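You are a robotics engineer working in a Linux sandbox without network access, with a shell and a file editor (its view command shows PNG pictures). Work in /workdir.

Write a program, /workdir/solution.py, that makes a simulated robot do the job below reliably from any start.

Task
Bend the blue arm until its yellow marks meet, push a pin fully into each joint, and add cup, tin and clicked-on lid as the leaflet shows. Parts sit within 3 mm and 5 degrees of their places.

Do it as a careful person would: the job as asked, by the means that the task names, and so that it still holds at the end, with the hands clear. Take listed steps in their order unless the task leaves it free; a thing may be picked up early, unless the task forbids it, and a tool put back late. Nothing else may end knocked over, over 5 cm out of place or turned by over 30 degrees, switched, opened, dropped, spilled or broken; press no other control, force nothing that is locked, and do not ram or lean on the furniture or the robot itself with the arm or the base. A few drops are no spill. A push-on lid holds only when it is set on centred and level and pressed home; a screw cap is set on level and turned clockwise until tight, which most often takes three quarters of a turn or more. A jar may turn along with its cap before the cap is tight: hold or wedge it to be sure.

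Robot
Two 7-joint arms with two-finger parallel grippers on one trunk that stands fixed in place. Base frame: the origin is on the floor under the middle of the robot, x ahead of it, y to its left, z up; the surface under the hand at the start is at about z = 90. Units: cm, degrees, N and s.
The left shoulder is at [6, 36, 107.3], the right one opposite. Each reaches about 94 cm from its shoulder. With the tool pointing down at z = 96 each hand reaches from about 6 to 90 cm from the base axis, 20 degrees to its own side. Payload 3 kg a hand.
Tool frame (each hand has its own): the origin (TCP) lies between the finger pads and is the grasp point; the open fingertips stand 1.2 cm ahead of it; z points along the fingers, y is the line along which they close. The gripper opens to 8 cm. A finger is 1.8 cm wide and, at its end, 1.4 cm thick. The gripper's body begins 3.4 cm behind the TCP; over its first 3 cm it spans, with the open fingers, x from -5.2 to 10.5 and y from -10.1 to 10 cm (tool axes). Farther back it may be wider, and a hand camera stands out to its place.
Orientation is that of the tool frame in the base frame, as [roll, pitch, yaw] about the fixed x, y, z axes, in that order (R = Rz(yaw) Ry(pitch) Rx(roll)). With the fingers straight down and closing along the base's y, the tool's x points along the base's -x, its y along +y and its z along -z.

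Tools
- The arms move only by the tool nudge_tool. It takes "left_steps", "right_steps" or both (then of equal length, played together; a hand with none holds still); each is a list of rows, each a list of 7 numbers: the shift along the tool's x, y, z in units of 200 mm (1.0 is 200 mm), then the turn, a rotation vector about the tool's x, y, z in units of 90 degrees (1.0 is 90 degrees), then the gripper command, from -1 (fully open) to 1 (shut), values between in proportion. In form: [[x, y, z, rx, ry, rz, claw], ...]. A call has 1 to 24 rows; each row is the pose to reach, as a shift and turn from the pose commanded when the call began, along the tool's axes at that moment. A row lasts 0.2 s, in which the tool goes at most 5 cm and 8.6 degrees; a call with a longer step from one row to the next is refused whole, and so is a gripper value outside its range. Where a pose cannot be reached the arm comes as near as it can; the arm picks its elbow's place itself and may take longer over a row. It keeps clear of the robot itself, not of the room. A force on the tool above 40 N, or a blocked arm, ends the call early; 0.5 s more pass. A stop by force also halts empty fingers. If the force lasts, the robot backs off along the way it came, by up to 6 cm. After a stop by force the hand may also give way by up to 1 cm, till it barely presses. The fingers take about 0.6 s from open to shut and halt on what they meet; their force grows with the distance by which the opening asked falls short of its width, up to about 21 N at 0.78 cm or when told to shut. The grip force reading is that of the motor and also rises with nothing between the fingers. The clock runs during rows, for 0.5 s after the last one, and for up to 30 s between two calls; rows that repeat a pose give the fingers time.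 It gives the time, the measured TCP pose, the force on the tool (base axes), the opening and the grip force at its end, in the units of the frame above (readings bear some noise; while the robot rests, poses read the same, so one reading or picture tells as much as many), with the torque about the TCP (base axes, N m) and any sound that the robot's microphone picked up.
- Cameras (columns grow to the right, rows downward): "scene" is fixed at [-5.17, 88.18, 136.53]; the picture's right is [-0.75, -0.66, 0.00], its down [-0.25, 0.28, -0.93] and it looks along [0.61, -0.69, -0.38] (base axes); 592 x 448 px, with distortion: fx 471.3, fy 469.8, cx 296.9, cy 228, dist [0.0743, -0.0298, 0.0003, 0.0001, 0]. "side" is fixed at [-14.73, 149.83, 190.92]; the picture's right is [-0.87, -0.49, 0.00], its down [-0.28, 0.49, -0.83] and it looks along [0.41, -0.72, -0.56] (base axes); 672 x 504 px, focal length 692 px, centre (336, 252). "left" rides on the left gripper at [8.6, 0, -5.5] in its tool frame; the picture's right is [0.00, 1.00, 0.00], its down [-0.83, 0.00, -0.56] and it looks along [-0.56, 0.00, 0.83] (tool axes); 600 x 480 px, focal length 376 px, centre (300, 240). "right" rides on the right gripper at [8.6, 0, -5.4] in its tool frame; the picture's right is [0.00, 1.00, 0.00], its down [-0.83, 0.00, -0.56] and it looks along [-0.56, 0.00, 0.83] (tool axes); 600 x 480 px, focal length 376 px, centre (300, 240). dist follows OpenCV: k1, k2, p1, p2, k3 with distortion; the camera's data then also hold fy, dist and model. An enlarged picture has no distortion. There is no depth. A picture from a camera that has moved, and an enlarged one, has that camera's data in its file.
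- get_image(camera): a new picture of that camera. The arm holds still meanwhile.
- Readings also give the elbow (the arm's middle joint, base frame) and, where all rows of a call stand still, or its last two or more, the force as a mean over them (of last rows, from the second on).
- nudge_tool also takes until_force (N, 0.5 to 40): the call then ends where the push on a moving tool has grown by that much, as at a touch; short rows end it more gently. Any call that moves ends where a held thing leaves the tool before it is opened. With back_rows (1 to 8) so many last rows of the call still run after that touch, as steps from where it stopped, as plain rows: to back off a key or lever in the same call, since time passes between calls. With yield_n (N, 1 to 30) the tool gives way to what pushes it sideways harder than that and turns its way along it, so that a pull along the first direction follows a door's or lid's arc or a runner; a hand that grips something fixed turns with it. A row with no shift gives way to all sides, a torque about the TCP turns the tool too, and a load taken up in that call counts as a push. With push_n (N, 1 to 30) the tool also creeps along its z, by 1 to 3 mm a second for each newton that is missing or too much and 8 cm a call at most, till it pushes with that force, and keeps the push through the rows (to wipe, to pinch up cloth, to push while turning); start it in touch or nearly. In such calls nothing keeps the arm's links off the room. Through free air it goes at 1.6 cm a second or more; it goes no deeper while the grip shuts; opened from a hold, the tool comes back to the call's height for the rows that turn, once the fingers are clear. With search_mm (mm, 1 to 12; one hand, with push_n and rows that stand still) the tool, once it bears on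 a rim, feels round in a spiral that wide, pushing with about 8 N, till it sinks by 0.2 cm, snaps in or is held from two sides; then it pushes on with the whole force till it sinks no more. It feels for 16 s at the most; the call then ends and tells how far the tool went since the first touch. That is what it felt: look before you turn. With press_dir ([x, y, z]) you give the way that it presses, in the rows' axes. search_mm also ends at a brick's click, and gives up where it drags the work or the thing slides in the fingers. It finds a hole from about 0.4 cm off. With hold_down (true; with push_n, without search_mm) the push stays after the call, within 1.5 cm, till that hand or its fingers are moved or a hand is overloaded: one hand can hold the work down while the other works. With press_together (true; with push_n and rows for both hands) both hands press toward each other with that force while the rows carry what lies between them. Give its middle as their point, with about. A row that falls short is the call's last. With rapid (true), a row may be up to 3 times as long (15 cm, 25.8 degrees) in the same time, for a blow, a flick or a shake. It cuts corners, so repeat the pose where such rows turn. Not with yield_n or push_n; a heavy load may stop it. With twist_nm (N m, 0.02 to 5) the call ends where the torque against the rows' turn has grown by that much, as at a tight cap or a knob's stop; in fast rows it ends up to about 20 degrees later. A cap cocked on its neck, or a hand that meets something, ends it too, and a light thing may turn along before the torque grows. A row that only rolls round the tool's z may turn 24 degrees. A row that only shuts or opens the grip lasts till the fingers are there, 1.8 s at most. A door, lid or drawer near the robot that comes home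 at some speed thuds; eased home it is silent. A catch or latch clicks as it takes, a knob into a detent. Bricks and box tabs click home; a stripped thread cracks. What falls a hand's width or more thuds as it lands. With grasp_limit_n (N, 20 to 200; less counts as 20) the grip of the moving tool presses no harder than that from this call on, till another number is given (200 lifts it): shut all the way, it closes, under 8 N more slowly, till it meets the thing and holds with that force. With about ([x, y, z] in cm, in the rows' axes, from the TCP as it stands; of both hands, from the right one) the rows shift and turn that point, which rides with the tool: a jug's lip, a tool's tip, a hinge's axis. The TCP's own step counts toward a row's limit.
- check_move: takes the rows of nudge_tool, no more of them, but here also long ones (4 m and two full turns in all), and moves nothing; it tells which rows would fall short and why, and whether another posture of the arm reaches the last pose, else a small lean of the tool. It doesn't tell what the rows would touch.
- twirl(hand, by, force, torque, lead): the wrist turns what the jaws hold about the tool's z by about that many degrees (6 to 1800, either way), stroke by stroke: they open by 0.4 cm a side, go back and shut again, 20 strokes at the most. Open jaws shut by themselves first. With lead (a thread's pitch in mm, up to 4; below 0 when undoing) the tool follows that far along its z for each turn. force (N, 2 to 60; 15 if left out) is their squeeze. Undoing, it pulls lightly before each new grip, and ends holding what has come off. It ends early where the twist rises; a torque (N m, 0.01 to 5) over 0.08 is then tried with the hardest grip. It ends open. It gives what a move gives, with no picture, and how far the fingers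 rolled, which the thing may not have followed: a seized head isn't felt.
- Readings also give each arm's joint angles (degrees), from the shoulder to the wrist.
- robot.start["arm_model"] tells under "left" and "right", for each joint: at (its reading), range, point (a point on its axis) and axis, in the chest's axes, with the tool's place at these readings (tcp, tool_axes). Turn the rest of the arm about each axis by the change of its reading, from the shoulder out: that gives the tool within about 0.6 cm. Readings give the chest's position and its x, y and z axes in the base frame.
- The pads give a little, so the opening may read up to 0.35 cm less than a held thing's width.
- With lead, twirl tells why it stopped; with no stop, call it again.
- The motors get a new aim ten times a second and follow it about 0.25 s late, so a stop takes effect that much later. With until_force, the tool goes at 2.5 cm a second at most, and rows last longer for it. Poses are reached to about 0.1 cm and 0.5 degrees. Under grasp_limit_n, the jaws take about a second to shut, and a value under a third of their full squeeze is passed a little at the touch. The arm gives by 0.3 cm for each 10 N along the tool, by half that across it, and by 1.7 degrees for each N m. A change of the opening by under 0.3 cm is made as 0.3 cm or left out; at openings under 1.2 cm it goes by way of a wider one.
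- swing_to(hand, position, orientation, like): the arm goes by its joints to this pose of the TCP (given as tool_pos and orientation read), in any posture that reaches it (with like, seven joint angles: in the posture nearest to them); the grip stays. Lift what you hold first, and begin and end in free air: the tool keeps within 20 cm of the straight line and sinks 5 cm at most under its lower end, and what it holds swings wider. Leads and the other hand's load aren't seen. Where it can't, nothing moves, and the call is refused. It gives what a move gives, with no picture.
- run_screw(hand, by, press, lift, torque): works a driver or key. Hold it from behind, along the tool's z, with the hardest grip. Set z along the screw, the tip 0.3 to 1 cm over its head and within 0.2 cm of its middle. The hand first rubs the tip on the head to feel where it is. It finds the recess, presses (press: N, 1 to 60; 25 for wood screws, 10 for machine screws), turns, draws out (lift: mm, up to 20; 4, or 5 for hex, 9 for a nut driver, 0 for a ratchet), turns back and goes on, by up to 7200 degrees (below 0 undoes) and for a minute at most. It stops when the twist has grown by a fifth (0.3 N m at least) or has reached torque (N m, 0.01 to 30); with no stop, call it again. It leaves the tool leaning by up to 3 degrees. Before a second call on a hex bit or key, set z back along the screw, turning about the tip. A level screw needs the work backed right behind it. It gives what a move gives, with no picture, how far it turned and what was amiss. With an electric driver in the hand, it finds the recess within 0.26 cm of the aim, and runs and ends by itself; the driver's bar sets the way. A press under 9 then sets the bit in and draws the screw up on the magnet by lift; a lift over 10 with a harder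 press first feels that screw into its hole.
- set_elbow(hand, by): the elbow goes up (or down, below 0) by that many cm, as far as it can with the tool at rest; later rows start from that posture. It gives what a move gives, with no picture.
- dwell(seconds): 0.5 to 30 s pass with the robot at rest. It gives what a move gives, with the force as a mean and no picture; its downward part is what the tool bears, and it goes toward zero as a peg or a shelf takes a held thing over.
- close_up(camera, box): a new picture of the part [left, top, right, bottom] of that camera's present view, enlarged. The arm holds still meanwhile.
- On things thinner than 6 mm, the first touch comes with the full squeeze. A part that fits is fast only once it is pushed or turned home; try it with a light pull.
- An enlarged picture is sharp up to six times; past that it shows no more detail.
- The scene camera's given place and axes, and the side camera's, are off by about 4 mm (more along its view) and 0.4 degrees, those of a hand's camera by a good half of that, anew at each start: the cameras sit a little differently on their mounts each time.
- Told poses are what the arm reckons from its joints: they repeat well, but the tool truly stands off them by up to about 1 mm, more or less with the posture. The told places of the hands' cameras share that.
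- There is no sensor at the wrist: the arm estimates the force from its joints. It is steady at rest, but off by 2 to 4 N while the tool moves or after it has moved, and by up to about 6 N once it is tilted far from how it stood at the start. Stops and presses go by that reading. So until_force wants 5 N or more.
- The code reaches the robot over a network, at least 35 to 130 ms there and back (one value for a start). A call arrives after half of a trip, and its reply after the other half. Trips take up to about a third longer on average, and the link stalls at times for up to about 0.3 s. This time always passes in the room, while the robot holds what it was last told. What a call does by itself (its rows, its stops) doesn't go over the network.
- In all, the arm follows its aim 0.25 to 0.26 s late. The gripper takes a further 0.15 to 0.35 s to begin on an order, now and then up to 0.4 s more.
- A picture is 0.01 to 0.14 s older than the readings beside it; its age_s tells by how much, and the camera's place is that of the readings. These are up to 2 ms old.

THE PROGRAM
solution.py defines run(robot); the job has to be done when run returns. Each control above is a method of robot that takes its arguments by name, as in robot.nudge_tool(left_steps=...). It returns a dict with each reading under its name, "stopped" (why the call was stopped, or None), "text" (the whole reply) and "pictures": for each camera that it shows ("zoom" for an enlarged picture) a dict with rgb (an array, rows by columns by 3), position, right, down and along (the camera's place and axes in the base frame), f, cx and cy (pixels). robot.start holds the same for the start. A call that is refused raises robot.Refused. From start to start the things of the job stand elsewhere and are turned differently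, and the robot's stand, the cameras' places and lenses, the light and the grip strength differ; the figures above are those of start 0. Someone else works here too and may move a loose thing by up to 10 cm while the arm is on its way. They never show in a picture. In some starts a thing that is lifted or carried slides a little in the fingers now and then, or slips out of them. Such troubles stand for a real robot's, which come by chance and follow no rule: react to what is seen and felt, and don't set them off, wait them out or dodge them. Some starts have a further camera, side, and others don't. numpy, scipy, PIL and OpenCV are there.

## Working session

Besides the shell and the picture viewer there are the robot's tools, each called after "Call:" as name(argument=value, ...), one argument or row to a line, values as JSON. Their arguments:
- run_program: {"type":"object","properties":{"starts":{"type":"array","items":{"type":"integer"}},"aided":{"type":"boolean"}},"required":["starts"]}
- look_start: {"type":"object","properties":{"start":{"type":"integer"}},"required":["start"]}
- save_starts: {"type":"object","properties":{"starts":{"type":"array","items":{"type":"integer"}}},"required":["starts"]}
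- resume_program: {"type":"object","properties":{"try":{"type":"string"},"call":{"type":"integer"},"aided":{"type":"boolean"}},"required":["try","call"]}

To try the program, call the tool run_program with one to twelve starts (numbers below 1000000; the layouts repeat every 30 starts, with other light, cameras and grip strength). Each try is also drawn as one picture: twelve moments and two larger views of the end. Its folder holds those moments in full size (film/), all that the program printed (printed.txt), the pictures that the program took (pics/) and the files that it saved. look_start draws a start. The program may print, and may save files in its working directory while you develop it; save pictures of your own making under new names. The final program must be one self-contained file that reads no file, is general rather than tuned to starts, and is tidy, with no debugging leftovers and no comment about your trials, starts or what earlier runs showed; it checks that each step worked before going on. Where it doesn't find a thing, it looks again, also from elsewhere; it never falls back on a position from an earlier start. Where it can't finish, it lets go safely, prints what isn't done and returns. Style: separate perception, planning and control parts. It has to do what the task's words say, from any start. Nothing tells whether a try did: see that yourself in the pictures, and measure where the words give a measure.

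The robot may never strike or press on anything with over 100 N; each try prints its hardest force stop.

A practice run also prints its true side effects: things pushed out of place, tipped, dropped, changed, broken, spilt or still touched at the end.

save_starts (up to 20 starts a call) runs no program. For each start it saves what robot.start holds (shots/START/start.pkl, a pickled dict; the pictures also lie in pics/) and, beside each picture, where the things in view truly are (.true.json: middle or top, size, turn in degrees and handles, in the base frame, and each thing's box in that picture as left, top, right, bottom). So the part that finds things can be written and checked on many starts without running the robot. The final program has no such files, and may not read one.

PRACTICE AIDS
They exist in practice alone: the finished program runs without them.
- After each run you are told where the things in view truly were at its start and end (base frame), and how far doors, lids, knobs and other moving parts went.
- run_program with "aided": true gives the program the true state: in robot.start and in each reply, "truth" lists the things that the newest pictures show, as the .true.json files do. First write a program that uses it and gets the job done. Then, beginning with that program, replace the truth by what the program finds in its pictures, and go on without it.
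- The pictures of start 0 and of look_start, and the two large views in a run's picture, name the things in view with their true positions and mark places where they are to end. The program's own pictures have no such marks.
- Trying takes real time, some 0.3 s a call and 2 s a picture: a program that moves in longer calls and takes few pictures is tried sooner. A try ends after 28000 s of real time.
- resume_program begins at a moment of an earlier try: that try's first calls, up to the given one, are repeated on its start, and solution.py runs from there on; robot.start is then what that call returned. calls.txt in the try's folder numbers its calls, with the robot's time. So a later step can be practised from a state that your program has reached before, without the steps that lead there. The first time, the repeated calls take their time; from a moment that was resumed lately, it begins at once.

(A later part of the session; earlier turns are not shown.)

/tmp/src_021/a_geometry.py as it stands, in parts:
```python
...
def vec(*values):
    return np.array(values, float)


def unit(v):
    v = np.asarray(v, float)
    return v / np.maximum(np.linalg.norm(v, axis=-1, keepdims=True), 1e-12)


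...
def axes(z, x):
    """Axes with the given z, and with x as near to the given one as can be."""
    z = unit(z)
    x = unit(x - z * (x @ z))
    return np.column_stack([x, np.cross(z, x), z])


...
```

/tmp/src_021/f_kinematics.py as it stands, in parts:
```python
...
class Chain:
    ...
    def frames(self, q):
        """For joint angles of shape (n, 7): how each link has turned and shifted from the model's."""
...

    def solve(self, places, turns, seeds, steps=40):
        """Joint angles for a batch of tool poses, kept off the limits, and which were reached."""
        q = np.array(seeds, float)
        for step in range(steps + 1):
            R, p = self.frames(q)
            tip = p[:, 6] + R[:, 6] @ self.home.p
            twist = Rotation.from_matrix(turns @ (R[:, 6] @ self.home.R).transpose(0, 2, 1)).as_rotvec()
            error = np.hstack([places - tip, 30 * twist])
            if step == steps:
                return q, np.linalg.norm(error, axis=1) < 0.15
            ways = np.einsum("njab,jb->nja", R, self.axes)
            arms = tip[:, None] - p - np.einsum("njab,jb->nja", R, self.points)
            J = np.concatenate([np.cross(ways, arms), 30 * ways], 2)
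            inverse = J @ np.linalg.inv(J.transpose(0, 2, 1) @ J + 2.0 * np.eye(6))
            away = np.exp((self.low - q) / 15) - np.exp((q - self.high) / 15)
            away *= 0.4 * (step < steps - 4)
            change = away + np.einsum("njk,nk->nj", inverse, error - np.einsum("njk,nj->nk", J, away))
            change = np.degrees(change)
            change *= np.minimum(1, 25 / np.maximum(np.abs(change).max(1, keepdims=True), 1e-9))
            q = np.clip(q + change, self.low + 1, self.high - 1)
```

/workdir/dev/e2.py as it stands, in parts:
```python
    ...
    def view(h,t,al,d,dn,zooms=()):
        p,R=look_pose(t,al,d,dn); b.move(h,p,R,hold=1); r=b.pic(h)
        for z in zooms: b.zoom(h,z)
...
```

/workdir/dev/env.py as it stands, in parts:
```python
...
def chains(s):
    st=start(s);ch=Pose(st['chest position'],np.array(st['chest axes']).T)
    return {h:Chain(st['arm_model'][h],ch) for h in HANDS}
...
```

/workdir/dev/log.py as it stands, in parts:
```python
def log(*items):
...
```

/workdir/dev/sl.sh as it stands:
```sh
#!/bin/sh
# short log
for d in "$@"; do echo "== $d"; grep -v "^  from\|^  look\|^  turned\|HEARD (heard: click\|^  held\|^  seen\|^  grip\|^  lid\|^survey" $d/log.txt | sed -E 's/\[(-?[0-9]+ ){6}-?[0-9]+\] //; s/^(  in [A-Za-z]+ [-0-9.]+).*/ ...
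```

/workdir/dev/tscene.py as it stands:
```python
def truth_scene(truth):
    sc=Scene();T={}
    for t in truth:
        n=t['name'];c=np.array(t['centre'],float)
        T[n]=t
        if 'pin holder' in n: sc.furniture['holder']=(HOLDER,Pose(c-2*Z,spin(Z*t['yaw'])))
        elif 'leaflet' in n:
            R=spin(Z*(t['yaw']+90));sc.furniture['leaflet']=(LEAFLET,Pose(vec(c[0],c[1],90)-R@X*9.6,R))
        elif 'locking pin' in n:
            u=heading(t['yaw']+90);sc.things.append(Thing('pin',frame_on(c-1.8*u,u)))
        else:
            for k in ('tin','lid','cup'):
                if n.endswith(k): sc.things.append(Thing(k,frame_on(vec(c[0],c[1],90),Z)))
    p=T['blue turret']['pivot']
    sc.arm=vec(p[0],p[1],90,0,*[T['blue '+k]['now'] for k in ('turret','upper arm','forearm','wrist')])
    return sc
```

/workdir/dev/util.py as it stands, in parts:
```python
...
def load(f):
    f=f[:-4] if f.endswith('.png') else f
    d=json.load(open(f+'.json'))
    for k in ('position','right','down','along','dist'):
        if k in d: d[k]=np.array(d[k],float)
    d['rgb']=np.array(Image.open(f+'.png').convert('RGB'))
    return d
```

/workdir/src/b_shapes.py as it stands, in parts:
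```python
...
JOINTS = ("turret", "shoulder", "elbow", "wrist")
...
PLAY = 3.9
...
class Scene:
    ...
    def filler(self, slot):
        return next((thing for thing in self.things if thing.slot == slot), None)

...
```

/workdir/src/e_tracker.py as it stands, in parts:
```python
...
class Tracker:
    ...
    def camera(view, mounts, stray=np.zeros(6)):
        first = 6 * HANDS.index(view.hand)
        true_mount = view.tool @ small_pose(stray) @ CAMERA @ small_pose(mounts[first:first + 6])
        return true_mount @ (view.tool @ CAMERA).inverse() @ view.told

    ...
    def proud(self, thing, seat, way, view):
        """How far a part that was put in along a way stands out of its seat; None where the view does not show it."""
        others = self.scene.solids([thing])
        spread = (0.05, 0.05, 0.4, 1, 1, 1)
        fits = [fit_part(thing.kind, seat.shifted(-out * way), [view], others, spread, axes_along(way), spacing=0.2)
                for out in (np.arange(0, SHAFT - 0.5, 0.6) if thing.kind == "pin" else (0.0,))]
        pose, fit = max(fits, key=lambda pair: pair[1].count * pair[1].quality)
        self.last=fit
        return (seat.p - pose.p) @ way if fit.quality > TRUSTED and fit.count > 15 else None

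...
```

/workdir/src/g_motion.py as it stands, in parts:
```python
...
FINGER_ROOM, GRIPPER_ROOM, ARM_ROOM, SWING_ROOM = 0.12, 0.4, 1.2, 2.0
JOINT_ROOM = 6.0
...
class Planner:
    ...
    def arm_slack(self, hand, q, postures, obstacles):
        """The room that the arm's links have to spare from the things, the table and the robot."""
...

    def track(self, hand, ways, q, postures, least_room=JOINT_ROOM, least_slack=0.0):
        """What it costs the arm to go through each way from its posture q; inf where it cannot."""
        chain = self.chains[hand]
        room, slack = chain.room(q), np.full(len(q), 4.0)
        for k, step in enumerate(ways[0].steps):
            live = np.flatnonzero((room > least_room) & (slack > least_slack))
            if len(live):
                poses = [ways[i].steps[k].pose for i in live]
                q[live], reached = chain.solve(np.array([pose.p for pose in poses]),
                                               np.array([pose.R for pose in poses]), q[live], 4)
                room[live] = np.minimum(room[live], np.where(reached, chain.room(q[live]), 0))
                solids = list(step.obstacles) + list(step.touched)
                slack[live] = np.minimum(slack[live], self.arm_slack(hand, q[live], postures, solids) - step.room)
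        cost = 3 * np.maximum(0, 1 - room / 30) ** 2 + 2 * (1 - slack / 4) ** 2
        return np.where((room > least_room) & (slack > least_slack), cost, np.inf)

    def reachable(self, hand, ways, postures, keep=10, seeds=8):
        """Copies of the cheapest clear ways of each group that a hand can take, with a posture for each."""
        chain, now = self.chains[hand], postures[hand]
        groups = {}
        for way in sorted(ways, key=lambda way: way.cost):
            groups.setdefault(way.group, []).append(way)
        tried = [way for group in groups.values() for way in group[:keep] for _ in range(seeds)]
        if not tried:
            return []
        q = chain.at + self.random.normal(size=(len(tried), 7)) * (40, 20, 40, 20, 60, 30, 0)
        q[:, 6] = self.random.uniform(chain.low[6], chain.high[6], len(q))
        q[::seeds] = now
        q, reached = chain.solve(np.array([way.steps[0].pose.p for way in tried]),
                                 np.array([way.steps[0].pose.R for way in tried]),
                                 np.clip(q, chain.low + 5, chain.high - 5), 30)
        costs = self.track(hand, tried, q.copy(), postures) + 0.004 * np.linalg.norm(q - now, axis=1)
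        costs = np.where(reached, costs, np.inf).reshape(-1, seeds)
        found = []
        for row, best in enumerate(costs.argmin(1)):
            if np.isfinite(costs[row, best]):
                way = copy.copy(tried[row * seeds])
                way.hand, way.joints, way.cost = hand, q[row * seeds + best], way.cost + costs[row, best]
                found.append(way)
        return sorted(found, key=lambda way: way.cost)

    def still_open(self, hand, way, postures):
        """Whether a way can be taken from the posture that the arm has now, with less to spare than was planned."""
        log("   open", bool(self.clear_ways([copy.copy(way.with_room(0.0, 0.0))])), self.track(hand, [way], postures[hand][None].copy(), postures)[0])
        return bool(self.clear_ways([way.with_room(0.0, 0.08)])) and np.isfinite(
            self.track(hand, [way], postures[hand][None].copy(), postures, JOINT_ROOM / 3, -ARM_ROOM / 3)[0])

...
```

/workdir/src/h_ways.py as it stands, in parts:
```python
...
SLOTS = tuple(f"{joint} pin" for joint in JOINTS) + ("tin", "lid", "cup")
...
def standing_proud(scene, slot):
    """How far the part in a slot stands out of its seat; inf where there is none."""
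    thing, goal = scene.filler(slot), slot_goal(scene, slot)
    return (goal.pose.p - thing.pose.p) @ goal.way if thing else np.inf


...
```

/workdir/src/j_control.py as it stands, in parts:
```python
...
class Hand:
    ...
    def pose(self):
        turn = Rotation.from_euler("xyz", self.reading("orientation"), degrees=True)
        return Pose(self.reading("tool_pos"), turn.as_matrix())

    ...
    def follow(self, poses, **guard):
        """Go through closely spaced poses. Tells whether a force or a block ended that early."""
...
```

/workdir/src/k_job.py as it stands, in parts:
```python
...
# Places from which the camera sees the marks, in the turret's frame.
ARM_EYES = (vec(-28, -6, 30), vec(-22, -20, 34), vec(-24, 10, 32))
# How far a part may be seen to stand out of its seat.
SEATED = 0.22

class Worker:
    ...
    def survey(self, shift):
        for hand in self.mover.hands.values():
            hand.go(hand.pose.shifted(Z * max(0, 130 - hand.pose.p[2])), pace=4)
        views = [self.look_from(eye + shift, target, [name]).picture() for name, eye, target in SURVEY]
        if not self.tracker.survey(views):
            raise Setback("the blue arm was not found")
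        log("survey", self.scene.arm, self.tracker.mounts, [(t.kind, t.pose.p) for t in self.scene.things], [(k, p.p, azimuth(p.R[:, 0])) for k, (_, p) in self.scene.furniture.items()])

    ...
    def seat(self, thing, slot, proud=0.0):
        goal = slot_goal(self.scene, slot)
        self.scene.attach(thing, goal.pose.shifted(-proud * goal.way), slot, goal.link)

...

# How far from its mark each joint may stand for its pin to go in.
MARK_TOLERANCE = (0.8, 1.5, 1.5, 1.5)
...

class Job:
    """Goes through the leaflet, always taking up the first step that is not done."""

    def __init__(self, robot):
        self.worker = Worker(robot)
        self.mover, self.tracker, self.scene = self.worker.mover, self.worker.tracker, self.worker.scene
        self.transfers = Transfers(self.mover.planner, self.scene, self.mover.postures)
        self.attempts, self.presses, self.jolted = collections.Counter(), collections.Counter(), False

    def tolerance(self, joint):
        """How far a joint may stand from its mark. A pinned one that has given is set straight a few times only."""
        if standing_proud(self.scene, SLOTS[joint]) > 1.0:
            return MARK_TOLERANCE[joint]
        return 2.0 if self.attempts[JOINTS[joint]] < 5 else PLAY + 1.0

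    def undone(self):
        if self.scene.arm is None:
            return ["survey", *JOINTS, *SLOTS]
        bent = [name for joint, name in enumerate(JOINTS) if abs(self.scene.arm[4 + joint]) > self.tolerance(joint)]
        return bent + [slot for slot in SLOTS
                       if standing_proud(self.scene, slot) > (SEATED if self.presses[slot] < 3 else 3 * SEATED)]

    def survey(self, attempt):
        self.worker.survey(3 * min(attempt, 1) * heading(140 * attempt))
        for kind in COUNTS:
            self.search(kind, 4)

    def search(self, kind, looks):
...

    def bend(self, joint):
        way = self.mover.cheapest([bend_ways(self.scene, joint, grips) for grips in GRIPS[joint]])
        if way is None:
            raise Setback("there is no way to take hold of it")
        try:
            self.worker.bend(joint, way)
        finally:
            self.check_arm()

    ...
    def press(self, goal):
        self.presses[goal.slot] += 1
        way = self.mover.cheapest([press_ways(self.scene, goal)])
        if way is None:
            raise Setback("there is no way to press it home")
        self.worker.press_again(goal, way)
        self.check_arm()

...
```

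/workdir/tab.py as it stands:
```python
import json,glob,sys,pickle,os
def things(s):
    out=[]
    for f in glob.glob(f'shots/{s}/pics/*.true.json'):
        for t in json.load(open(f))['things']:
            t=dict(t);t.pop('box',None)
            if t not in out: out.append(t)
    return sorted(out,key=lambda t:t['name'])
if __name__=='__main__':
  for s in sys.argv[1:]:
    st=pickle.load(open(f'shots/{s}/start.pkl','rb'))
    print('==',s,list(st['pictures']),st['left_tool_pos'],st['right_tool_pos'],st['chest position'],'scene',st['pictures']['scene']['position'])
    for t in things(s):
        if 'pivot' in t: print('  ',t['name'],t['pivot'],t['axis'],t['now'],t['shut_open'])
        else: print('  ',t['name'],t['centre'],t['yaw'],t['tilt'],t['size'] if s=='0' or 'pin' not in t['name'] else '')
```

```bash
cd /workdir; sed -i 's/\^  from\\|/^  from\\|^   open\\|^  rider\\|/' dev/sl.sh; sh dev/sl.sh runs/028_start0 runs/028_start5 runs/028_start6 runs/028_start7 | cut -c1-520; for s in 0 5 6 7; do echo S$s; grep "rider" runs/028_start$s/log.txt | awk '{k=$2; if($3=="pin"){v=$4;q=$5}else{v=$3;q=$4}; a[k]=a[k]" "v"/"substr(q,2,2)} END{for(k in a) print k, a[k]}'; done
```

```text
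== runs/028_start0
bend 0 left bend 1 left bend 2 right bend 3 right bend 3 right
pick pin [49.02 54.26 90.80] left 0.85 [-1.00 -0.00 -0.00] 1.60 (0 0) place pin 5.25 (210 1 2.00) [55.61 23.14 95.91] in False 0.02 pressed True 0.12
pick pin [49.20 -5.76 90.80] right 3.99 [-0.97 -0.00 0.26] 1.60 (0 0) place pin 2.07 (330 0 1.50) [55.53 18.83 102.38] in False 0.03 pressed True 0.25
pick pin [64.16 45.99 90.80] left 1.25 [-0.00 -1.00 -0.00] 5.40 (0 0) SETBACK the pin slipped out of the fingers
shove pin [59.33 31.90 90.80] left 4.83 [3.81 1.21 0.00] 8.00 [0.15 0.15 -0.98] shoved False [4.41 1.44 -0.01] [0.30 -0.70 -2.10]
pick pin [64.02 45.29 90.80] left 1.61 [-0.00 -1.00 -0.00] 5.40 (15 0) place pin 4.95 (15 0 0.25) [36.00 12.71 90.80] in False 0.04
pick pin [35.10 12.65 90.80] right 0.53 [-1.00 -0.00 -0.00] 1.60 (0 0) place pin 1.74 (30 0 1.00) [55.56 13.40 118.26] in True 2.58 felt -0.91 [0.91 -0.17 0.02] [-2.60 0.60 -0.10] pressed True 0.08 repress elbow pin right (0 120) 0.64 pressed True 0.14 repress elbow pin right (0 120) 0.82 pressed True 0.18 repress elbow pin right (0 120) 0.75 pressed True 0.13 repress elbow pin right (0 120) 0.82 pressed True 0.15 repress elbow pin right (0 120) 0.82 pressed True 0.11 repress elbow pin right (0 120) 0.81 pressed Tr
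== runs/028_start5
bend 0 right bend 1 left bend 2 right bend 3 right bend 3 right
pick pin [71.73 19.02 90.80] left 0.70 [0.97 0.00 -0.26] 1.60 (0 0) place pin 5.02 (0 0 0.00) [37.80 -18.00 90.80] in False 0.04
pick pin [37.78 -18.92 90.80] right 1.08 [-0.97 -0.00 0.26] 1.60 (0 0) place pin 1.88 (225 1 1.00) [55.72 3.19 95.98] in False 0.04 pressed True 0.14
pick pin [72.87 11.29 90.80] left 1.63 [0.97 0.00 0.26] 1.60 (0 0) place pin 2.57 (330 0 1.50) [55.57 -1.18 102.40] in False 0.05 pressed True 0.07
pick pin [43.33 -5.70 90.80] right 1.18 [0.00 1.00 0.00] 5.40 (0 0) place pin 2.78 (0 0 0.00) [39.00 10.20 90.80] in False 0.02
pick pin [39.39 10.10 90.80] right 0.56 [-1.00 -0.00 -0.00] 1.60 (0 0) place pin 1.52 (0 0 1.00) [55.48 -6.72 118.33] in False 0.00 pressed True -0.01 repress elbow pin left (0 330) 1.17 pressed True 0.04 repress elbow pin left (0 315) 0.60 pressed True 0.03 repress elbow pin left (0 255) 0.71 pressed True 0.03 repress elbow pin left (0 255) 0.75 pressed True 0.10
shove pin [52.96 9.28 90.80] left 3.79 [-10.59 2.96 0.00] 0.00 [-0.13 -0.22 -0.97] shoved True [-3.45 0.95 0.59] [-0.10 -0.40 -0.60]
shove pin [50.88 9.87 90.80] right 2.93 [-10.39 3.61 0.00] 0.00 [0.33 -0.09 -0.94] shoved False [-11.02 3.78 0.00] [2.60 -0.20 0.70]
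pick pin [40.60 12.82 90.80] left 1.60 [-0.97 -0.00 0.26] 1.60 (0 0) HEARD (heard: thud) SETBACK a swing was stopped: stopped (left hand): the held thing left the tool; the commanded pose i SETBACK the pin slipped out of the fingers
pick pin [36.92 -8.45 90.80] left 1.46 [-0.97 -0.00 0.26] 1.60 (0 0) place pin 2.25 (30 0 1.50) [55.79 -15.61 106.44] in False -0.07 pressed True 0.12 repress elbow pin left (0 240) 0.71 pressed True 0.06 repress elbow pin left (0 240) 0.86 pressed True 0.08 repress elbow pin left (0 240) 0.73 pressed True 0.00 bend 1 left
pick tin [66.07 -30.03 90.00] right 0.51 [-0.00 -0.00 -1.00] 4.00 (180 0) place tin 1.62 (225 0 0.00) [57.61 -22.01 101.33] in False 0.01
pick lid [65.92 -38.66 90.00] right 0.85 [-0.00 -0.00 -1.00] 1.76 (225 0) place lid 2.84 (240 0 0.30) [57.57 -22.09 107.53] in False 0.01 HEARD (heard: snap) bend 1 left bend 2 right bend 3 right repress shoulder pin left (0 300) 0.26 pressed True 0.11 repress elbow pin left (0 315) 1.01 pressed True -0.06
pick cup [56.63 -40.36 90.00] right 3.89 [-0.66 -0.00 -0.75] 5.00 (240 1) place cup 2.41 (165 1 0.00) [52.79 -15.07 90.71] in False 0.01 repress elbow pin left (0 255) 0.69 pressed True 0.05 repress elbow pin left (0 255) 0.70 pressed True 0.04
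== runs/028_start6
bend 0 left bend 1 left bend 2 right bend 3 right
pick pin [42.31 0.54 90.80] right 0.74 [-0.97 -0.00 0.26] 1.60 (0 0) place pin 1.92 (225 1 1.00) [60.66 3.22 95.87] in False -0.01 pressed True 0.12
pick pin [38.69 18.68 90.80] right 1.05 [-0.97 -0.00 0.26] 1.60 (0 0) place pin 2.37 (315 0 1.50) [60.52 -1.12 102.38] in False 0.02 pressed True 0.23
pick pin [47.39 -11.67 90.80] right 1.23 [-1.00 -0.00 -0.00] 1.60 (0 0) place pin 2.09 (30 0 1.00) [60.52 -6.57 118.22] in False -0.01 pressed True -0.02 repress elbow pin right (0 75) 0.77 pressed True 0.05 repress elbow pin right (0 90) 0.46 pressed True 0.06 repress elbow pin left (0 255) 0.66 pressed True 0.04
shove pin [74.01 1.42 90.80] left 6.31 [3.79 -1.28 0.00] 8.00 [-0.17 -0.62 -0.77] shoved False [4.27 -1.47 0.05] [1.00 1.20 2.10]
shove pin [77.10 -0.20 90.80] left 6.58 [0.11 11.00 0.00] 8.00 [-0.09 -0.67 -0.74] shoved False [0.11 11.56 0.26] [3.40 -2.50 5.70]
pick pin [77.66 8.78 90.80] left 2.36 [0.97 0.00 0.26] 0.60 (0 0) place pin 4.74 (0 0 0.00) [40.20 0.00 90.80] in False 0.02
pick pin [40.12 0.13 90.80] left 0.88 [0.97 0.00 0.26] 1.60 (0 0) place pin 1.78 (15 0 1.50) [60.67 -15.32 106.90] in True 2.29 felt -1.20 [1.21 -0.05 0.04] [-3.90 -0.50 -0.40] pressed True -0.01
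pick tin [67.60 -49.11 90.00] right 0.44 [-0.00 -0.00 -1.00] 4.00 (135 0) place tin 1.64 (105 0 0.00) [62.65 -21.98 101.16] in False 0.01
pick lid [71.46 -36.82 90.00] right 0.85 [-0.00 -0.00 -1.00] 1.76 (195 0) place lid 2.72 (210 0 0.30) [62.64 -22.11 107.36] in False -0.02 HEARD (heard: snap) bend 1 left bend 2 right bend 3 right repress elbow pin left (0 315) 0.75 pressed True 0.01
pick cup [50.30 -32.95 90.00] right 4.00 [-0.66 -0.00 -0.75] 5.00 (270 1) place cup 2.01 (180 1 0.00) [57.72 -14.95 90.74] in False 0.01
== runs/028_start7
bend 0 left bend 1 left bend 2 right bend 3 right
pick pin [40.38 30.48 90.80] right 0.62 [-0.97 -0.00 0.26] 1.60 (0 0) place pin 1.95 (240 1 1.00) [60.62 8.19 95.94] in False -0.03 pressed True 0.06
pick pin [46.17 4.56 90.80] right 1.14 [-0.97 -0.00 0.26] 1.60 (0 0) place pin 1.79 (330 0 1.50) [60.51 3.85 102.36] in False -0.02 pressed True 0.22
pick pin [62.01 40.34 90.80] left 2.68 [1.00 0.00 0.00] 1.60 (0 0) place pin 1.73 (0 0 1.00) [60.52 -1.77 118.25] in False -0.03 pressed True -0.04 repress elbow pin right (0 60) 1.08 pressed True 0.09 repress elbow pin left (0 270) 0.73 pressed True 0.08 repress elbow pin right (0 75) 0.56 pressed True 0.09 repress elbow pin left (0 255) 0.67 pressed True 0.09
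pick pin [63.70 16.14 90.80] left 3.66 [-0.00 -1.00 -0.00] 5.40 (0 0) SETBACK the way is no longer free
shove pin [63.68 16.16 90.80] left 3.37 [-10.91 -1.41 0.00] 8.00 [-0.20 0.05 -0.98] shoved False [-11.49 -1.52 0.02] [1.30 -0.40 0.20]
pick pin [54.55 17.30 90.80] right 3.05 [1.00 0.00 0.00] 1.60 (0 0) place pin 0.56 (0 0 0.00) [46.27 16.73 90.80] in False -0.00
pick pin [46.37 16.86 90.80] right 1.13 [-0.97 -0.00 0.26] 1.60 (0 0) place pin 2.36 (15 0 2.00) [60.72 -10.41 106.86] in False -0.02 pressed True 0.01
pick tin [60.26 -25.89 90.00] right 0.76 [-0.00 -0.00 -1.00] 4.00 (225 0) place tin 1.71 (225 0 0.00) [62.64 -16.96 101.23] in False -0.00
pick lid [70.80 -31.94 90.00] right 0.92 [-0.00 -0.00 -1.00] 1.76 (240 0) place lid 2.97 (255 0 0.30) [62.62 -17.05 107.43] in False 0.02 HEARD (heard: snap) bend 1 left bend 2 right bend 3 right repress elbow pin left (0 270) 1.43 pressed True 0.04
pick cup [66.82 -41.21 90.00] right 3.79 [-0.66 -0.00 -0.75] 5.00 (180 1) SETBACK the way is no longer free
pick cup [66.80 -41.04 90.00] right 4.03 [-0.66 -0.00 -0.75] 5.00 (180 1) SETBACK the way is no longer free
pick cup [66.83 -41.03 90.00] right 4.09 [-0.72 -0.00 -0.69] 5.00 (195 1) place cup 1.88 (180 1 0.00) [57.75 -9.98 90.73] in False 0.03 repress shoulder pin left (0 345) 0.23 pressed True 0.02 repress elbow pin right (0 90) 0.70 pressed True 0.08 repress wrist pin left (0 240) 0.23 pressed True -0.04
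S0
turret  -0.00/.0 0.00/.0 -0.07/.0 -0.04/.0 -0.08/.0 -0.07/.0 -0.09/.0 -0.09/.0 -0.08/.0 -0.09/.0 -0.11/.0
elbow  0.64/.0 0.82/.0 0.75/.0 0.82/.0 0.82/.0 0.81/.0 0.84/.0 0.77/.0 0.83/.0
shoulder  0.15/.9 0.19/.8 0.18/.8 0.18/.8 0.19/.8 0.21/.8 0.16/.0 0.21/.8 0.16/.0 0.22/.8
S5
tin  0.00/.8 0.04/.8 0.15/.9 0.12/.9 0.08/.8 0.07/.8 0.06/.9 0.07/.9 -0.01/.8 -0.11/.9
lid  -0.03/.7 0.03/.7 0.02/.7 -0.01/.6 -0.03/.7 -0.07/.6 -0.04/.6 -0.10/.6 -0.21/.6
turret  -0.07/.0 -0.07/.0 -0.08/.0 -0.04/.0 -0.04/.0 0.01/.0 -0.04/.0 -0.05/.0 -0.06/.0 -0.05/.0 -0.00/.0 -0.08/.0 -0.02/.0 -0.02/.0 -0.06/.0 -0.09/.0 -0.07/.0 -0.09/.0 -0.06/.0 -0.09/.0 -0.10/.0 -0.04/.0 -0.02/.0
wrist  0.19/.9 0.19/.9 0.21/.9 0.16/.0 0.13/.0 0.13/.0 0.24/.8 0.24/.9 0.22/.9 0.22/.9 0.17/.0 0.13/.0 0.20/.0 0.26/.9 0.32/.9
cup  -0.10/.7 -0.01/.8 -0.00/.8
elbow  1.17/.0 0.60/.0 0.71/.0 0.75/.9 0.53/.9 0.54/.9 0.71/.0 0.86/.0 0.73/.0 0.88/.0 0.62/.0 0.60/.9 0.86/.0 0.90/.0 0.61/.9 0.86/.9 1.01/.0 0.49/.9 0.69/.0 0.70/.0 0.71/.0
shoulder  0.12/.0 0.16/.9 0.13/.0 0.14/.9 0.09/.0 0.11/.0 0.12/.0 0.19/.8 0.14/.0 0.14/.8 0.16/.0 0.11/.0 0.11/.0 0.12/.9 0.23/.9 0.17/.0 0.26/.9 0.10/.0 0.09/.0 0.21/.9 0.13/.0 0.12/.8
S6
tin  0.00/.8 0.14/.9 0.08/.9 0.08/.8 0.08/.9 0.05/.9 0.09/.9
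lid  0.03/.6 -0.01/.7 0.00/.7 -0.02/.7 -0.05/.6 -0.01/.7
turret  -0.04/.0 -0.07/.0 -0.09/.0 -0.08/.0 -0.06/.0 -0.02/.0 -0.05/.0 -0.07/.0 -0.04/.0 -0.01/.0 -0.03/.0 -0.02/.0 -0.05/.0 -0.05/.0
wrist  0.09/.0 0.17/.9 0.19/.9 0.20/.0 0.19/.9 0.20/.0 0.13/.0 0.16/.9
cup  0.01/.9
elbow  0.77/.0 0.46/.9 0.66/.9 0.34/.9 0.51/.0 0.54/.9 0.54/.0 0.65/.0 0.68/.0 0.75/.9 0.46/.9 0.52/.9
shoulder  0.17/.0 0.16/.0 0.17/.0 0.15/.9 0.11/.9 0.15/.9 0.13/.0 -0.00/.0 0.16/.0 0.18/.0 0.19/.0 0.18/.0 0.20/.0
S7
tin  -0.01/.8 0.10/.8 0.13/.9 0.12/.9 0.11/.9 0.00/.9 0.09/.8 0.04/.8 0.05/.8 0.01/.9
lid  -0.00/.6 0.01/.7 0.01/.7 -0.01/.7 -0.11/.6 -0.02/.7 -0.06/.7 -0.07/.7 -0.08/.7
turret  -0.07/.0 -0.07/.0 -0.06/.0 -0.12/.0 -0.08/.0 -0.10/.0 -0.04/.0 -0.07/.0 -0.06/.0 -0.03/.0 -0.04/.0 -0.04/.0 -0.03/.0 -0.03/.0 -0.08/.0 -0.04/.0 -0.08/.0 -0.06/.0
wrist  0.16/.9 0.19/.0 0.24/.8 0.18/.9 0.20/.9 0.19/.0 0.18/.0 0.17/.9 0.17/.0 0.23/.9 0.12/.0
cup  0.01/.8 0.01/.8 -0.01/.9 0.04/.9
elbow  1.08/.9 0.73/.9 0.56/.9 0.67/.0 0.59/.9 0.58/.9 0.57/.9 0.72/.9 0.64/.9 0.50/.9 1.43/.0 0.52/.9 0.53/.9 0.70/.9 0.65/.9 0.60/.9
shoulder  0.15/.0 0.14/.0 0.22/.9 0.17/.8 0.20/.0 0.13/.9 0.16/.9 0.16/.9 0.05/.0 0.21/.0 0.21/.0 0.20/.0 0.17/.0 0.23/.0 0.14/.0 0.16/.9 0.13/.0
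```

```bash
cd /workdir && python3 -c "
from PIL import Image
a=Image.open('runs/028_start6/film.png');print(a.size)
w,h=a.size
b=Image.open('start0/pics/000_scene.png').convert('RGB')
c=a.crop((0,int(h*0.58),w,h));M=Image.new('RGB',(max(w,b.width*2),c.height+b.height*2-300));M.paste(c,(0,0));M.paste(b.resize((b.width*2,b.height*2)).crop((0,150,b.width*2,b.height*2-150)),(0,c.height));M.save('/tmp/m.png');print(M.size)"; ls start0 start0/pics; cat start0/pics/000_scene.true.json 2>/dev/null | head -c 1500
```

```text
(1280, 1000)
(1280, 1016)
start0:
pics

start0/pics:
000_left.json
000_left.png
000_right.json
000_right.png
000_scene.json
000_scene.png
000_side.json
000_side.png
```

View /tmp/m.png

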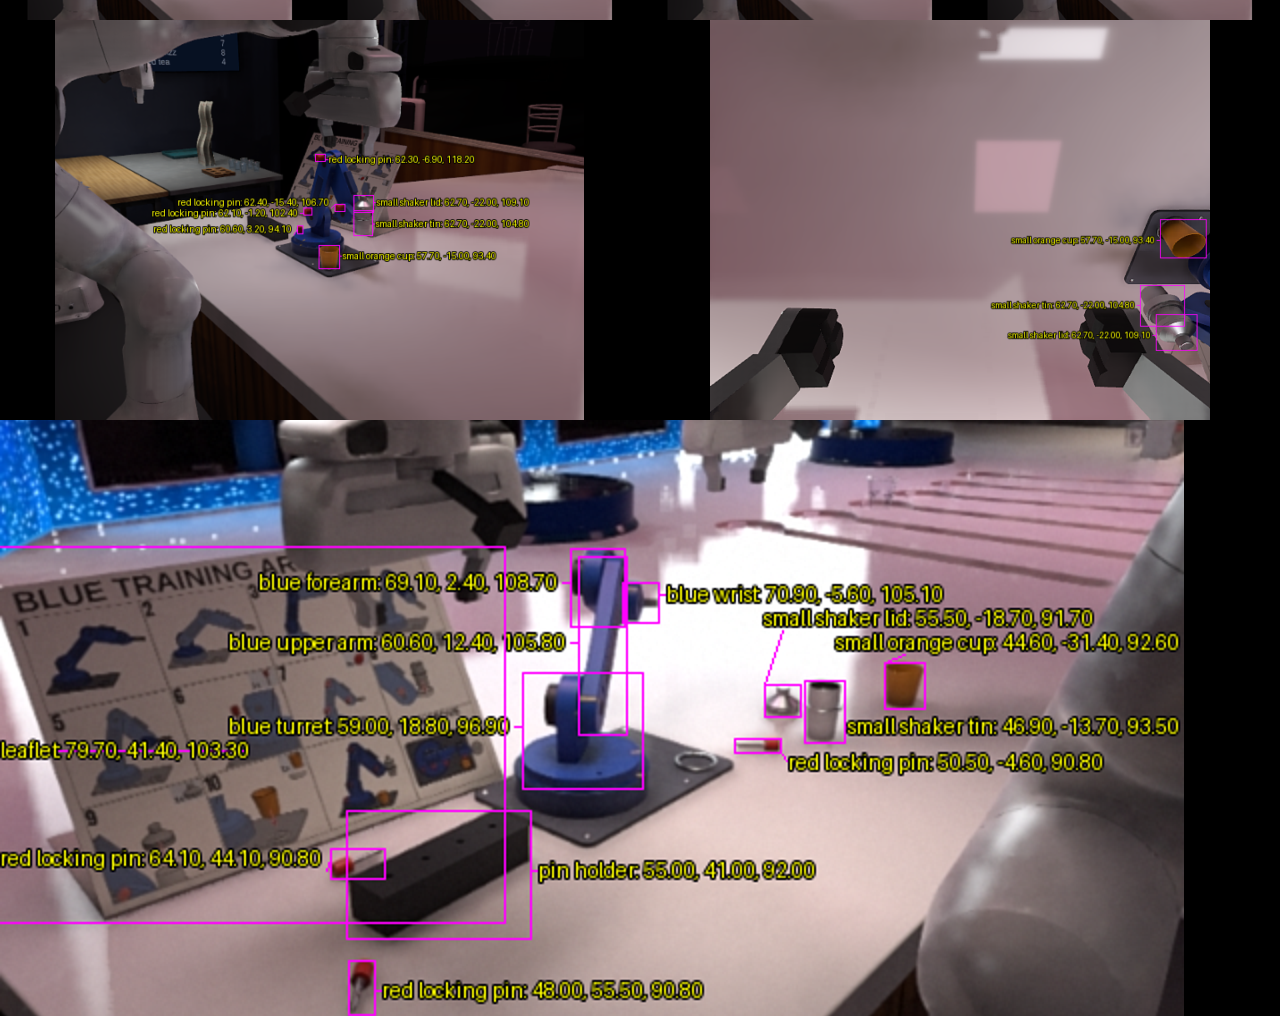

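```bash
cd /workdir && python3 - <<'E'
import re,numpy as np
for s in (0,5,6,7):
    L=open(f'runs/028_start{s}/log.txt').read().splitlines();E=[]
    for i,l in enumerate(L):
        m=re.match(r'  look True \[(.*?)\].*\(([-0-9. ]+)\)$',l)
        if m and L[i-1].startswith('  from'):
            a=np.array(m[1].split(),float);t=np.array(m[2].split(),float)
            if len(t)==4 and abs(t).max()<6: E.append(a[4:]-t)
    E=np.array(E);print(s,len(E),E.mean(0).round(2),E.std(0).round(2),abs(E).max(0).round(2))
E
grep -B3 "no longer free" runs/028_start7/log.txt | cut -c1-200; grep -A22 "snap" runs/028_start5/log.txt | grep "look True\|bend\|turned" | sed -E 's/\].*\(([-0-9. ]+)\)$/] \1/' | cut -c1-150;  grep -A6 "pick pin \[64.16" runs/028_start0/log.txt | cut -c1-200; grep -A9 "pick pin \[64.16" runs/028_start0/log.txt | tail -3 | cut -c1-200
```

```text
0 15 [-0.18  0.06 -0.04  0.2 ] [0.09 0.09 0.03 0.11] [0.33 0.26 0.08 0.33]
5 28 [-0.12 -0.12 -0.06  0.15] [0.2  0.22 0.08 0.35] [0.91 0.74 0.22 0.84]
6 18 [-0.11 -0.11 -0.03  0.07] [0.18 0.21 0.03 0.22] [0.53 0.48 0.09 0.42]
7 21 [-0.17 -0.03 -0.1  -0.1 ] [0.13 0.13 0.06 0.26] [0.53 0.39 0.26 0.73]
  look True [63.47 3.50 90.02 -0.02 0.87 0.37 0.07 -0.08] 9 9 - - - 7 - - 232 () (1.10 0.60 0.10 -0.00)
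  seen True [63.72 16.16 90.80] [-0.99 0.13 -0.10]
   open False 0.00
SETBACK the way is no longer free
--
  seen True [66.86 -41.03 90.00] [-0.00 0.00 1.00]
   open True inf
  look False [63.56 3.52 89.98 -0.01 0.47 0.11 -0.06 -0.91] - - - - - - - - - - - 0 () (- 0.50 0.10 -0.40)
SETBACK the way is no longer free
--
  seen True [66.85 -40.99 90.00] [-0.00 0.00 1.00]
   open True inf
  look False [63.56 3.52 89.98 -0.01 0.47 0.11 -0.06 -0.91] - - - - - - - - - - - 0 () (- 0.50 0.10 -0.40)
SETBACK the way is no longer free
  look True [58.54 -1.50 89.97 0.00 -0.19 4.09 3.67 4.44] -0.20 4.10 3.80 3.60
bend 1 left [-14 2 33 121 78 61 64] 0.85 2
  turned -4.08 [-1.60 -3.50 -0.10] [-0.00 0.06 0.19]
  look True [58.55 -1.50 90.00 0.00 -0.01 -0.13 3.48 4.00] 0.10 -0.00 3.60 3.40
bend 2 right [-3 -2 2 117 61 78 68] 1.51 3
pick pin [64.16 45.99 90.80] left [-5 10 -4 115 0 55 -11] 1.25 [-0.00 -1.00 -0.00] 5.40 (0 0)
  look False [58.57 18.53 90.02 0.03 0.26 -0.20 -0.01 0.23] - - - - - - - 0 () (0.30 -0.20 0.00 -0.10)
  seen True [64.11 45.86 90.80] [-0.10 -0.99 0.00]
   open True 0.00
  look False [58.57 18.53 90.02 0.03 0.26 -0.20 -0.01 0.23] - - - - - - - 0 () (0.30 -0.20 0.00 -0.10)
  seen True [64.14 45.88 90.80] [-0.01 -1.00 0.00]
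   open True 0.00
  grip 5.34 [0.80 -1.90 -1.40]
SETBACK the pin slipped out of the fingers
  from left [47.49 33.86 124.80] [1 -4 1 106 0 93 2] 0.39
```

```bash
cd /workdir && grep -A9 "^pick cup" runs/028_start7/log.txt | grep -v look | cut -c1-200; ls runs/028_start7/pics | tail -42 | grep json | paste -sd' '; python3 -c "
import json,glob
f=sorted(glob.glob('/workdir/runs/028_start7/pics/*_right.json'))[-10]
print(f,json.load(open(f)))"
```

```text
pick cup [66.82 -41.21 90.00] right [2 -0 -1 140 42 -1 -41] 3.79 [-0.66 -0.00 -0.75] 5.00 (180 1)
  seen True [66.72 -41.08 90.00] [-0.00 0.00 1.00]
   open True 0.08
  seen True [66.86 -41.03 90.00] [-0.00 0.00 1.00]
   open True inf
SETBACK the way is no longer free
pick cup [66.80 -41.04 90.00] right [6 -0 -5 140 40 -1 -39] 4.03 [-0.66 -0.00 -0.75] 5.00 (180 1)
  seen True [66.80 -41.03 90.00] [-0.00 0.00 1.00]
   open True 0.04
  seen True [66.85 -40.99 90.00] [-0.00 0.00 1.00]
   open True inf
SETBACK the way is no longer free
pick cup [66.83 -41.03 90.00] right [6 -1 -7 134 81 12 -93] 4.09 [-0.72 -0.00 -0.69] 5.00 (195 1)
  seen True [66.77 -41.02 90.00] [-0.00 0.00 1.00]
   open True 0.00
  seen True [66.86 -41.02 90.00] [0.00 -0.00 1.00]
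   open True 0.00
  grip 4.99 [-0.60 -1.90 2.10]
  held 0.87 175 ([3.18 0.01 3.09] [-0.71 0.00 -0.70]) true ([1.39 0.03 1.20] -48.00 0 model mid [1.35 0.00 1.30])
450_right.json 453_right.json 456_right.json 459_right.json 462_right.json 465_right.json 467_right.json 470_right.json 474_right.json 475_zoom.json 481_right.json 482_zoom.json 484_right.json 485_zoom.json 493_right.json 497_left.json 506_right.json 508_right.json 520_left.json 522_left.json 534_right.json
/workdir/runs/028_start7/pics/465_right.json {'position': [53.86, -40.96, 102.47], 'right': [0.0021, 1.0, 0.0028], 'down': [0.2548, -0.0033, 0.9669], 'along': [0.9669, -0.0014, -0.2548], 'f': 376.0, 'cx': 300.0, 'cy': 240.0, 'age_s': 0.095}
```

```bash
cd /workdir && cat > dev/ed.py <<'E'
def edit(p, pairs):
    p='/workdir/src/'+p
    s=open(p).read()
    for a,b in pairs:
        if isinstance(a,tuple): a=s[s.index(a[0]):s.index(a[1],s.index(a[0]))]
        assert s.count(a)==1,(p,a,s.count(a))
        s=s.replace(a,b)
    open(p,'w').write(s)
E
cd dev && python3 - <<'E'
from ed import edit
edit('f_kinematics.py',[
("(step < steps - 4)","(step < steps - 8)"),
('''    def solve(self,''','''    def wrist_bend(self, q):
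        """Degrees by which the tool's axis stands off the forearm's; near zero the wrist has to spin to follow."""
        turns = self.frames(q)[0]
        cosine = ((turns[:, 4] @ self.axes[4]) * (turns[:, 6] @ self.axes[6])).sum(1)
        return np.degrees(np.arccos(np.abs(cosine).clip(0, 1)))

    def solve(self,'''),
])
edit('g_motion.py',[
(('    def track(self, hand','    def reachable('),'''    def track(self, hand, ways, q, postures, lenient=False):
        """What it costs the arm to go through each way from its posture q; inf where it cannot."""
        chain = self.chains[hand]
        least_room, least_slack, rounds = (JOINT_ROOM / 3, -ARM_ROOM / 3, 8) if lenient else (JOINT_ROOM, 0.0, 4)
        room, slack, bend = chain.room(q), np.full(len(q), 4.0), np.full(len(q), 20.0)
        for k, step in enumerate(ways[0].steps):
            live = np.flatnonzero((room > least_room) & (slack > least_slack))
            if len(live):
                poses = [ways[i].steps[k].pose for i in live]
                q[live], reached = chain.solve(np.array([pose.p for pose in poses]),
                                               np.array([pose.R for pose in poses]), q[live], rounds)
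                room[live] = np.minimum(room[live], np.where(reached, chain.room(q[live]), 0))
                solids = list(step.obstacles) + list(step.touched)
                slack[live] = np.minimum(slack[live], self.arm_slack(hand, q[live], postures, solids) - step.room)
                bend[live] = np.minimum(bend[live], chain.wrist_bend(q[live]))
        cost = 3 * np.maximum(0, 1 - room / 30) ** 2 + 2 * (1 - slack / 4) ** 2 + 1.5 * (1 - bend / 20) ** 2
        return np.where((room > least_room) & (slack > least_slack), cost, np.inf)

'''),
("postures, JOINT_ROOM / 3, -ARM_ROOM / 3)[0])","postures, lenient=True)[0])"),
])
edit('e_tracker.py',[
('''        others = self.scene.solids([thing])
        spread = (0.05, 0.05, 0.4, 1, 1, 1)
''','''        if abs(unit(seat.p - view.camera.p) @ way) > 0.9:
            return None
        others, spread = self.scene.solids([thing]), (0.05, 0.05, 0.4, 1, 1, 1)
'''),
])
edit('k_job.py',[
("ARM_EYES = (vec(-28, -6, 30), vec(-22, -20, 34), vec(-24, 10, 32))","ARM_EYES = (vec(-25, -19, 31), vec(-25, 9, 32), vec(-24, -6, 42), vec(-29, -6, 26))"),
("SEATED = 0.22","SEATED = 0.33"),
(('# How far from its mark each','class Job:'),'''# How far from its mark each joint may stand for its pin to go in, and how far once the lid has been pressed on.
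MARK_TOLERANCE, FINAL_TOLERANCE = (0.8, 1.5, 1.5, 1.5), (0.5, 0.45, 0.6, 1.2)
ATTEMPTS = 20


'''),
(('    def tolerance(self, joint):','    def survey(self, attempt):'),'''    def tolerance(self, joint):
        """How far a joint may stand from its mark. A pinned one that has given is set straight a few times only."""
        if standing_proud(self.scene, SLOTS[joint]) > 1.5:
            return MARK_TOLERANCE[joint]
        if self.scene.filler("lid") and self.corrections[JOINTS[joint]] < 2:
            return FINAL_TOLERANCE[joint]
        return 2.0 if self.corrections[JOINTS[joint]] < 5 else PLAY + 1.0

    def seated(self, slot):
        return standing_proud(self.scene, slot) < (SEATED if self.corrections[slot] < 3 else 1.5)

    def undone(self):
        if self.scene.arm is None:
            return ["survey", *JOINTS, *SLOTS]
        bent = [name for joint, name in enumerate(JOINTS) if abs(self.scene.arm[4 + joint]) > self.tolerance(joint)]
        return bent + [slot for slot in SLOTS if not self.seated(slot)]

'''),
("self.attempts, self.presses, self.jolted","self.attempts, self.corrections, self.jolted"),
("self.presses[goal.slot] += 1","self.corrections[goal.slot] += 1"),
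('''    def bend(self, joint):
        way =''','''    def bend(self, joint):
        self.corrections[JOINTS[joint]] += bool(self.scene.filler(SLOTS[joint]))
        way ='''),
])
E
cd .. && sh build.sh; cat dev/th.py dev/th4.py; wc -l dev/hard.txt; cat dev/hardset.py
```

```text
from gen import *
pl,post=setup()
def case(seed):
    rng=np.random.default_rng(seed)
    sc=layout(rng,0,False);sc.arm[4:]=0;t=rpin(rng,sc);sc.things.append(t);return sc,t
SEEDS=[int(x) for x in open('/workdir/dev/hard.txt')]
from th import *
from tab import things
exec(open('/workdir/dev/tscene.py').read())
def real(s,xy):
    sc=truth_scene(things(s));sc.arm[4:]=0
    t=min(sc.loose('pin'),key=lambda t:np.linalg.norm(t.middle[:2]-xy));sc.things=[t];return sc,t
cases=[('r6',*real('6',(73.6,-0.4))),('r0',*real('0',(59.4,33.7)))]+[(s,*case(s)) for s in SEEDS]
cases=[c for c in cases if (c[2].middle-c[1].arm[:3])[1]>-7]
tot=collections.Counter()
for s,sc,t in cases[int(sys.argv[1])::2]:
    tr=Transfers(pl,sc,post);t0=time.time();txt=f"{s} {(t.pose(Z*1.8)-sc.arm[:3])[:2].round(0)} {round(azimuth(t.pose.z))}";ok=False
    for k in range(4):
        w=tr.shove(t)
        if not w: txt+=' none';break
        txt+=f' {w.hand[0]} {w.choice[:2].round(0)} {w.cost:.1f}';t.pose=t.pose.shifted(w.choice)
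        if tr.picks([t],HOLDS['pin']): ok=True;break
    tot[ok]+=1
    print(txt,'OK' if ok else 'FAIL','%.0fs'%(time.time()-t0),flush=True)
print(tot)
86 dev/hard.txt
from gen import *
pl,post=setup();out=[]
for seed in range(int(sys.argv[1]),int(sys.argv[2])):
    rng=np.random.default_rng(seed)
    sc=layout(rng,0,False);sc.arm[4:]=0;t=rpin(rng,sc);sc.things.append(t)
    r=t.middle-sc.arm[:3]
    if r[0]<-15 or (r[0]<-9 and r[1]>36): continue
    tr=Transfers(pl,sc,post)
    if not tr.picks([t],[h for h in HOLDS['pin'] if h.cost<0.2]) and not tr.picks([t],HOLDS['pin']): print(seed,flush=True)
```

```bash
cd /workdir/dev && export OMP_NUM_THREADS=1 OPENBLAS_NUM_THREADS=1; (timeout 570 python3 th4.py 0 > /tmp/a.txt &  timeout 570 python3 th4.py 1 > /tmp/b.txt; wait); cat /tmp/a.txt /tmp/b.txt | grep -v "OK" ; cat /tmp/a.txt /tmp/b.txt | grep -c OK
```

```text
r6 [10.  1.] -103 l [ 3. -2.] 6.2 l [-1. -4.] 6.8 none FAIL 14s
519 [10.  6.] 104 none FAIL 2s
990 [12. -6.] 148 none FAIL 2s
Counter({True: 22, False: 3})
158 [11. -1.] -92 l [  3. -11.] 7.6 r [0. 4.] 3.9 none FAIL 19s
194 [10.  4.] 110 none FAIL 1s
287 [10.  4.] -75 none FAIL 1s
436 [11. -2.] -18 none FAIL 1s
546 [12. -5.] -105 none FAIL 1s
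672 [12. -4.] 125 none FAIL 2s
740 [10.  1.] -89 none FAIL 1s
1027 [12. -0.] -34 l [ 0. -4.] 6.5 none FAIL 4s
1382 [11. -1.] 25 none FAIL 1s
Counter({True: 16, False: 9})
38
```

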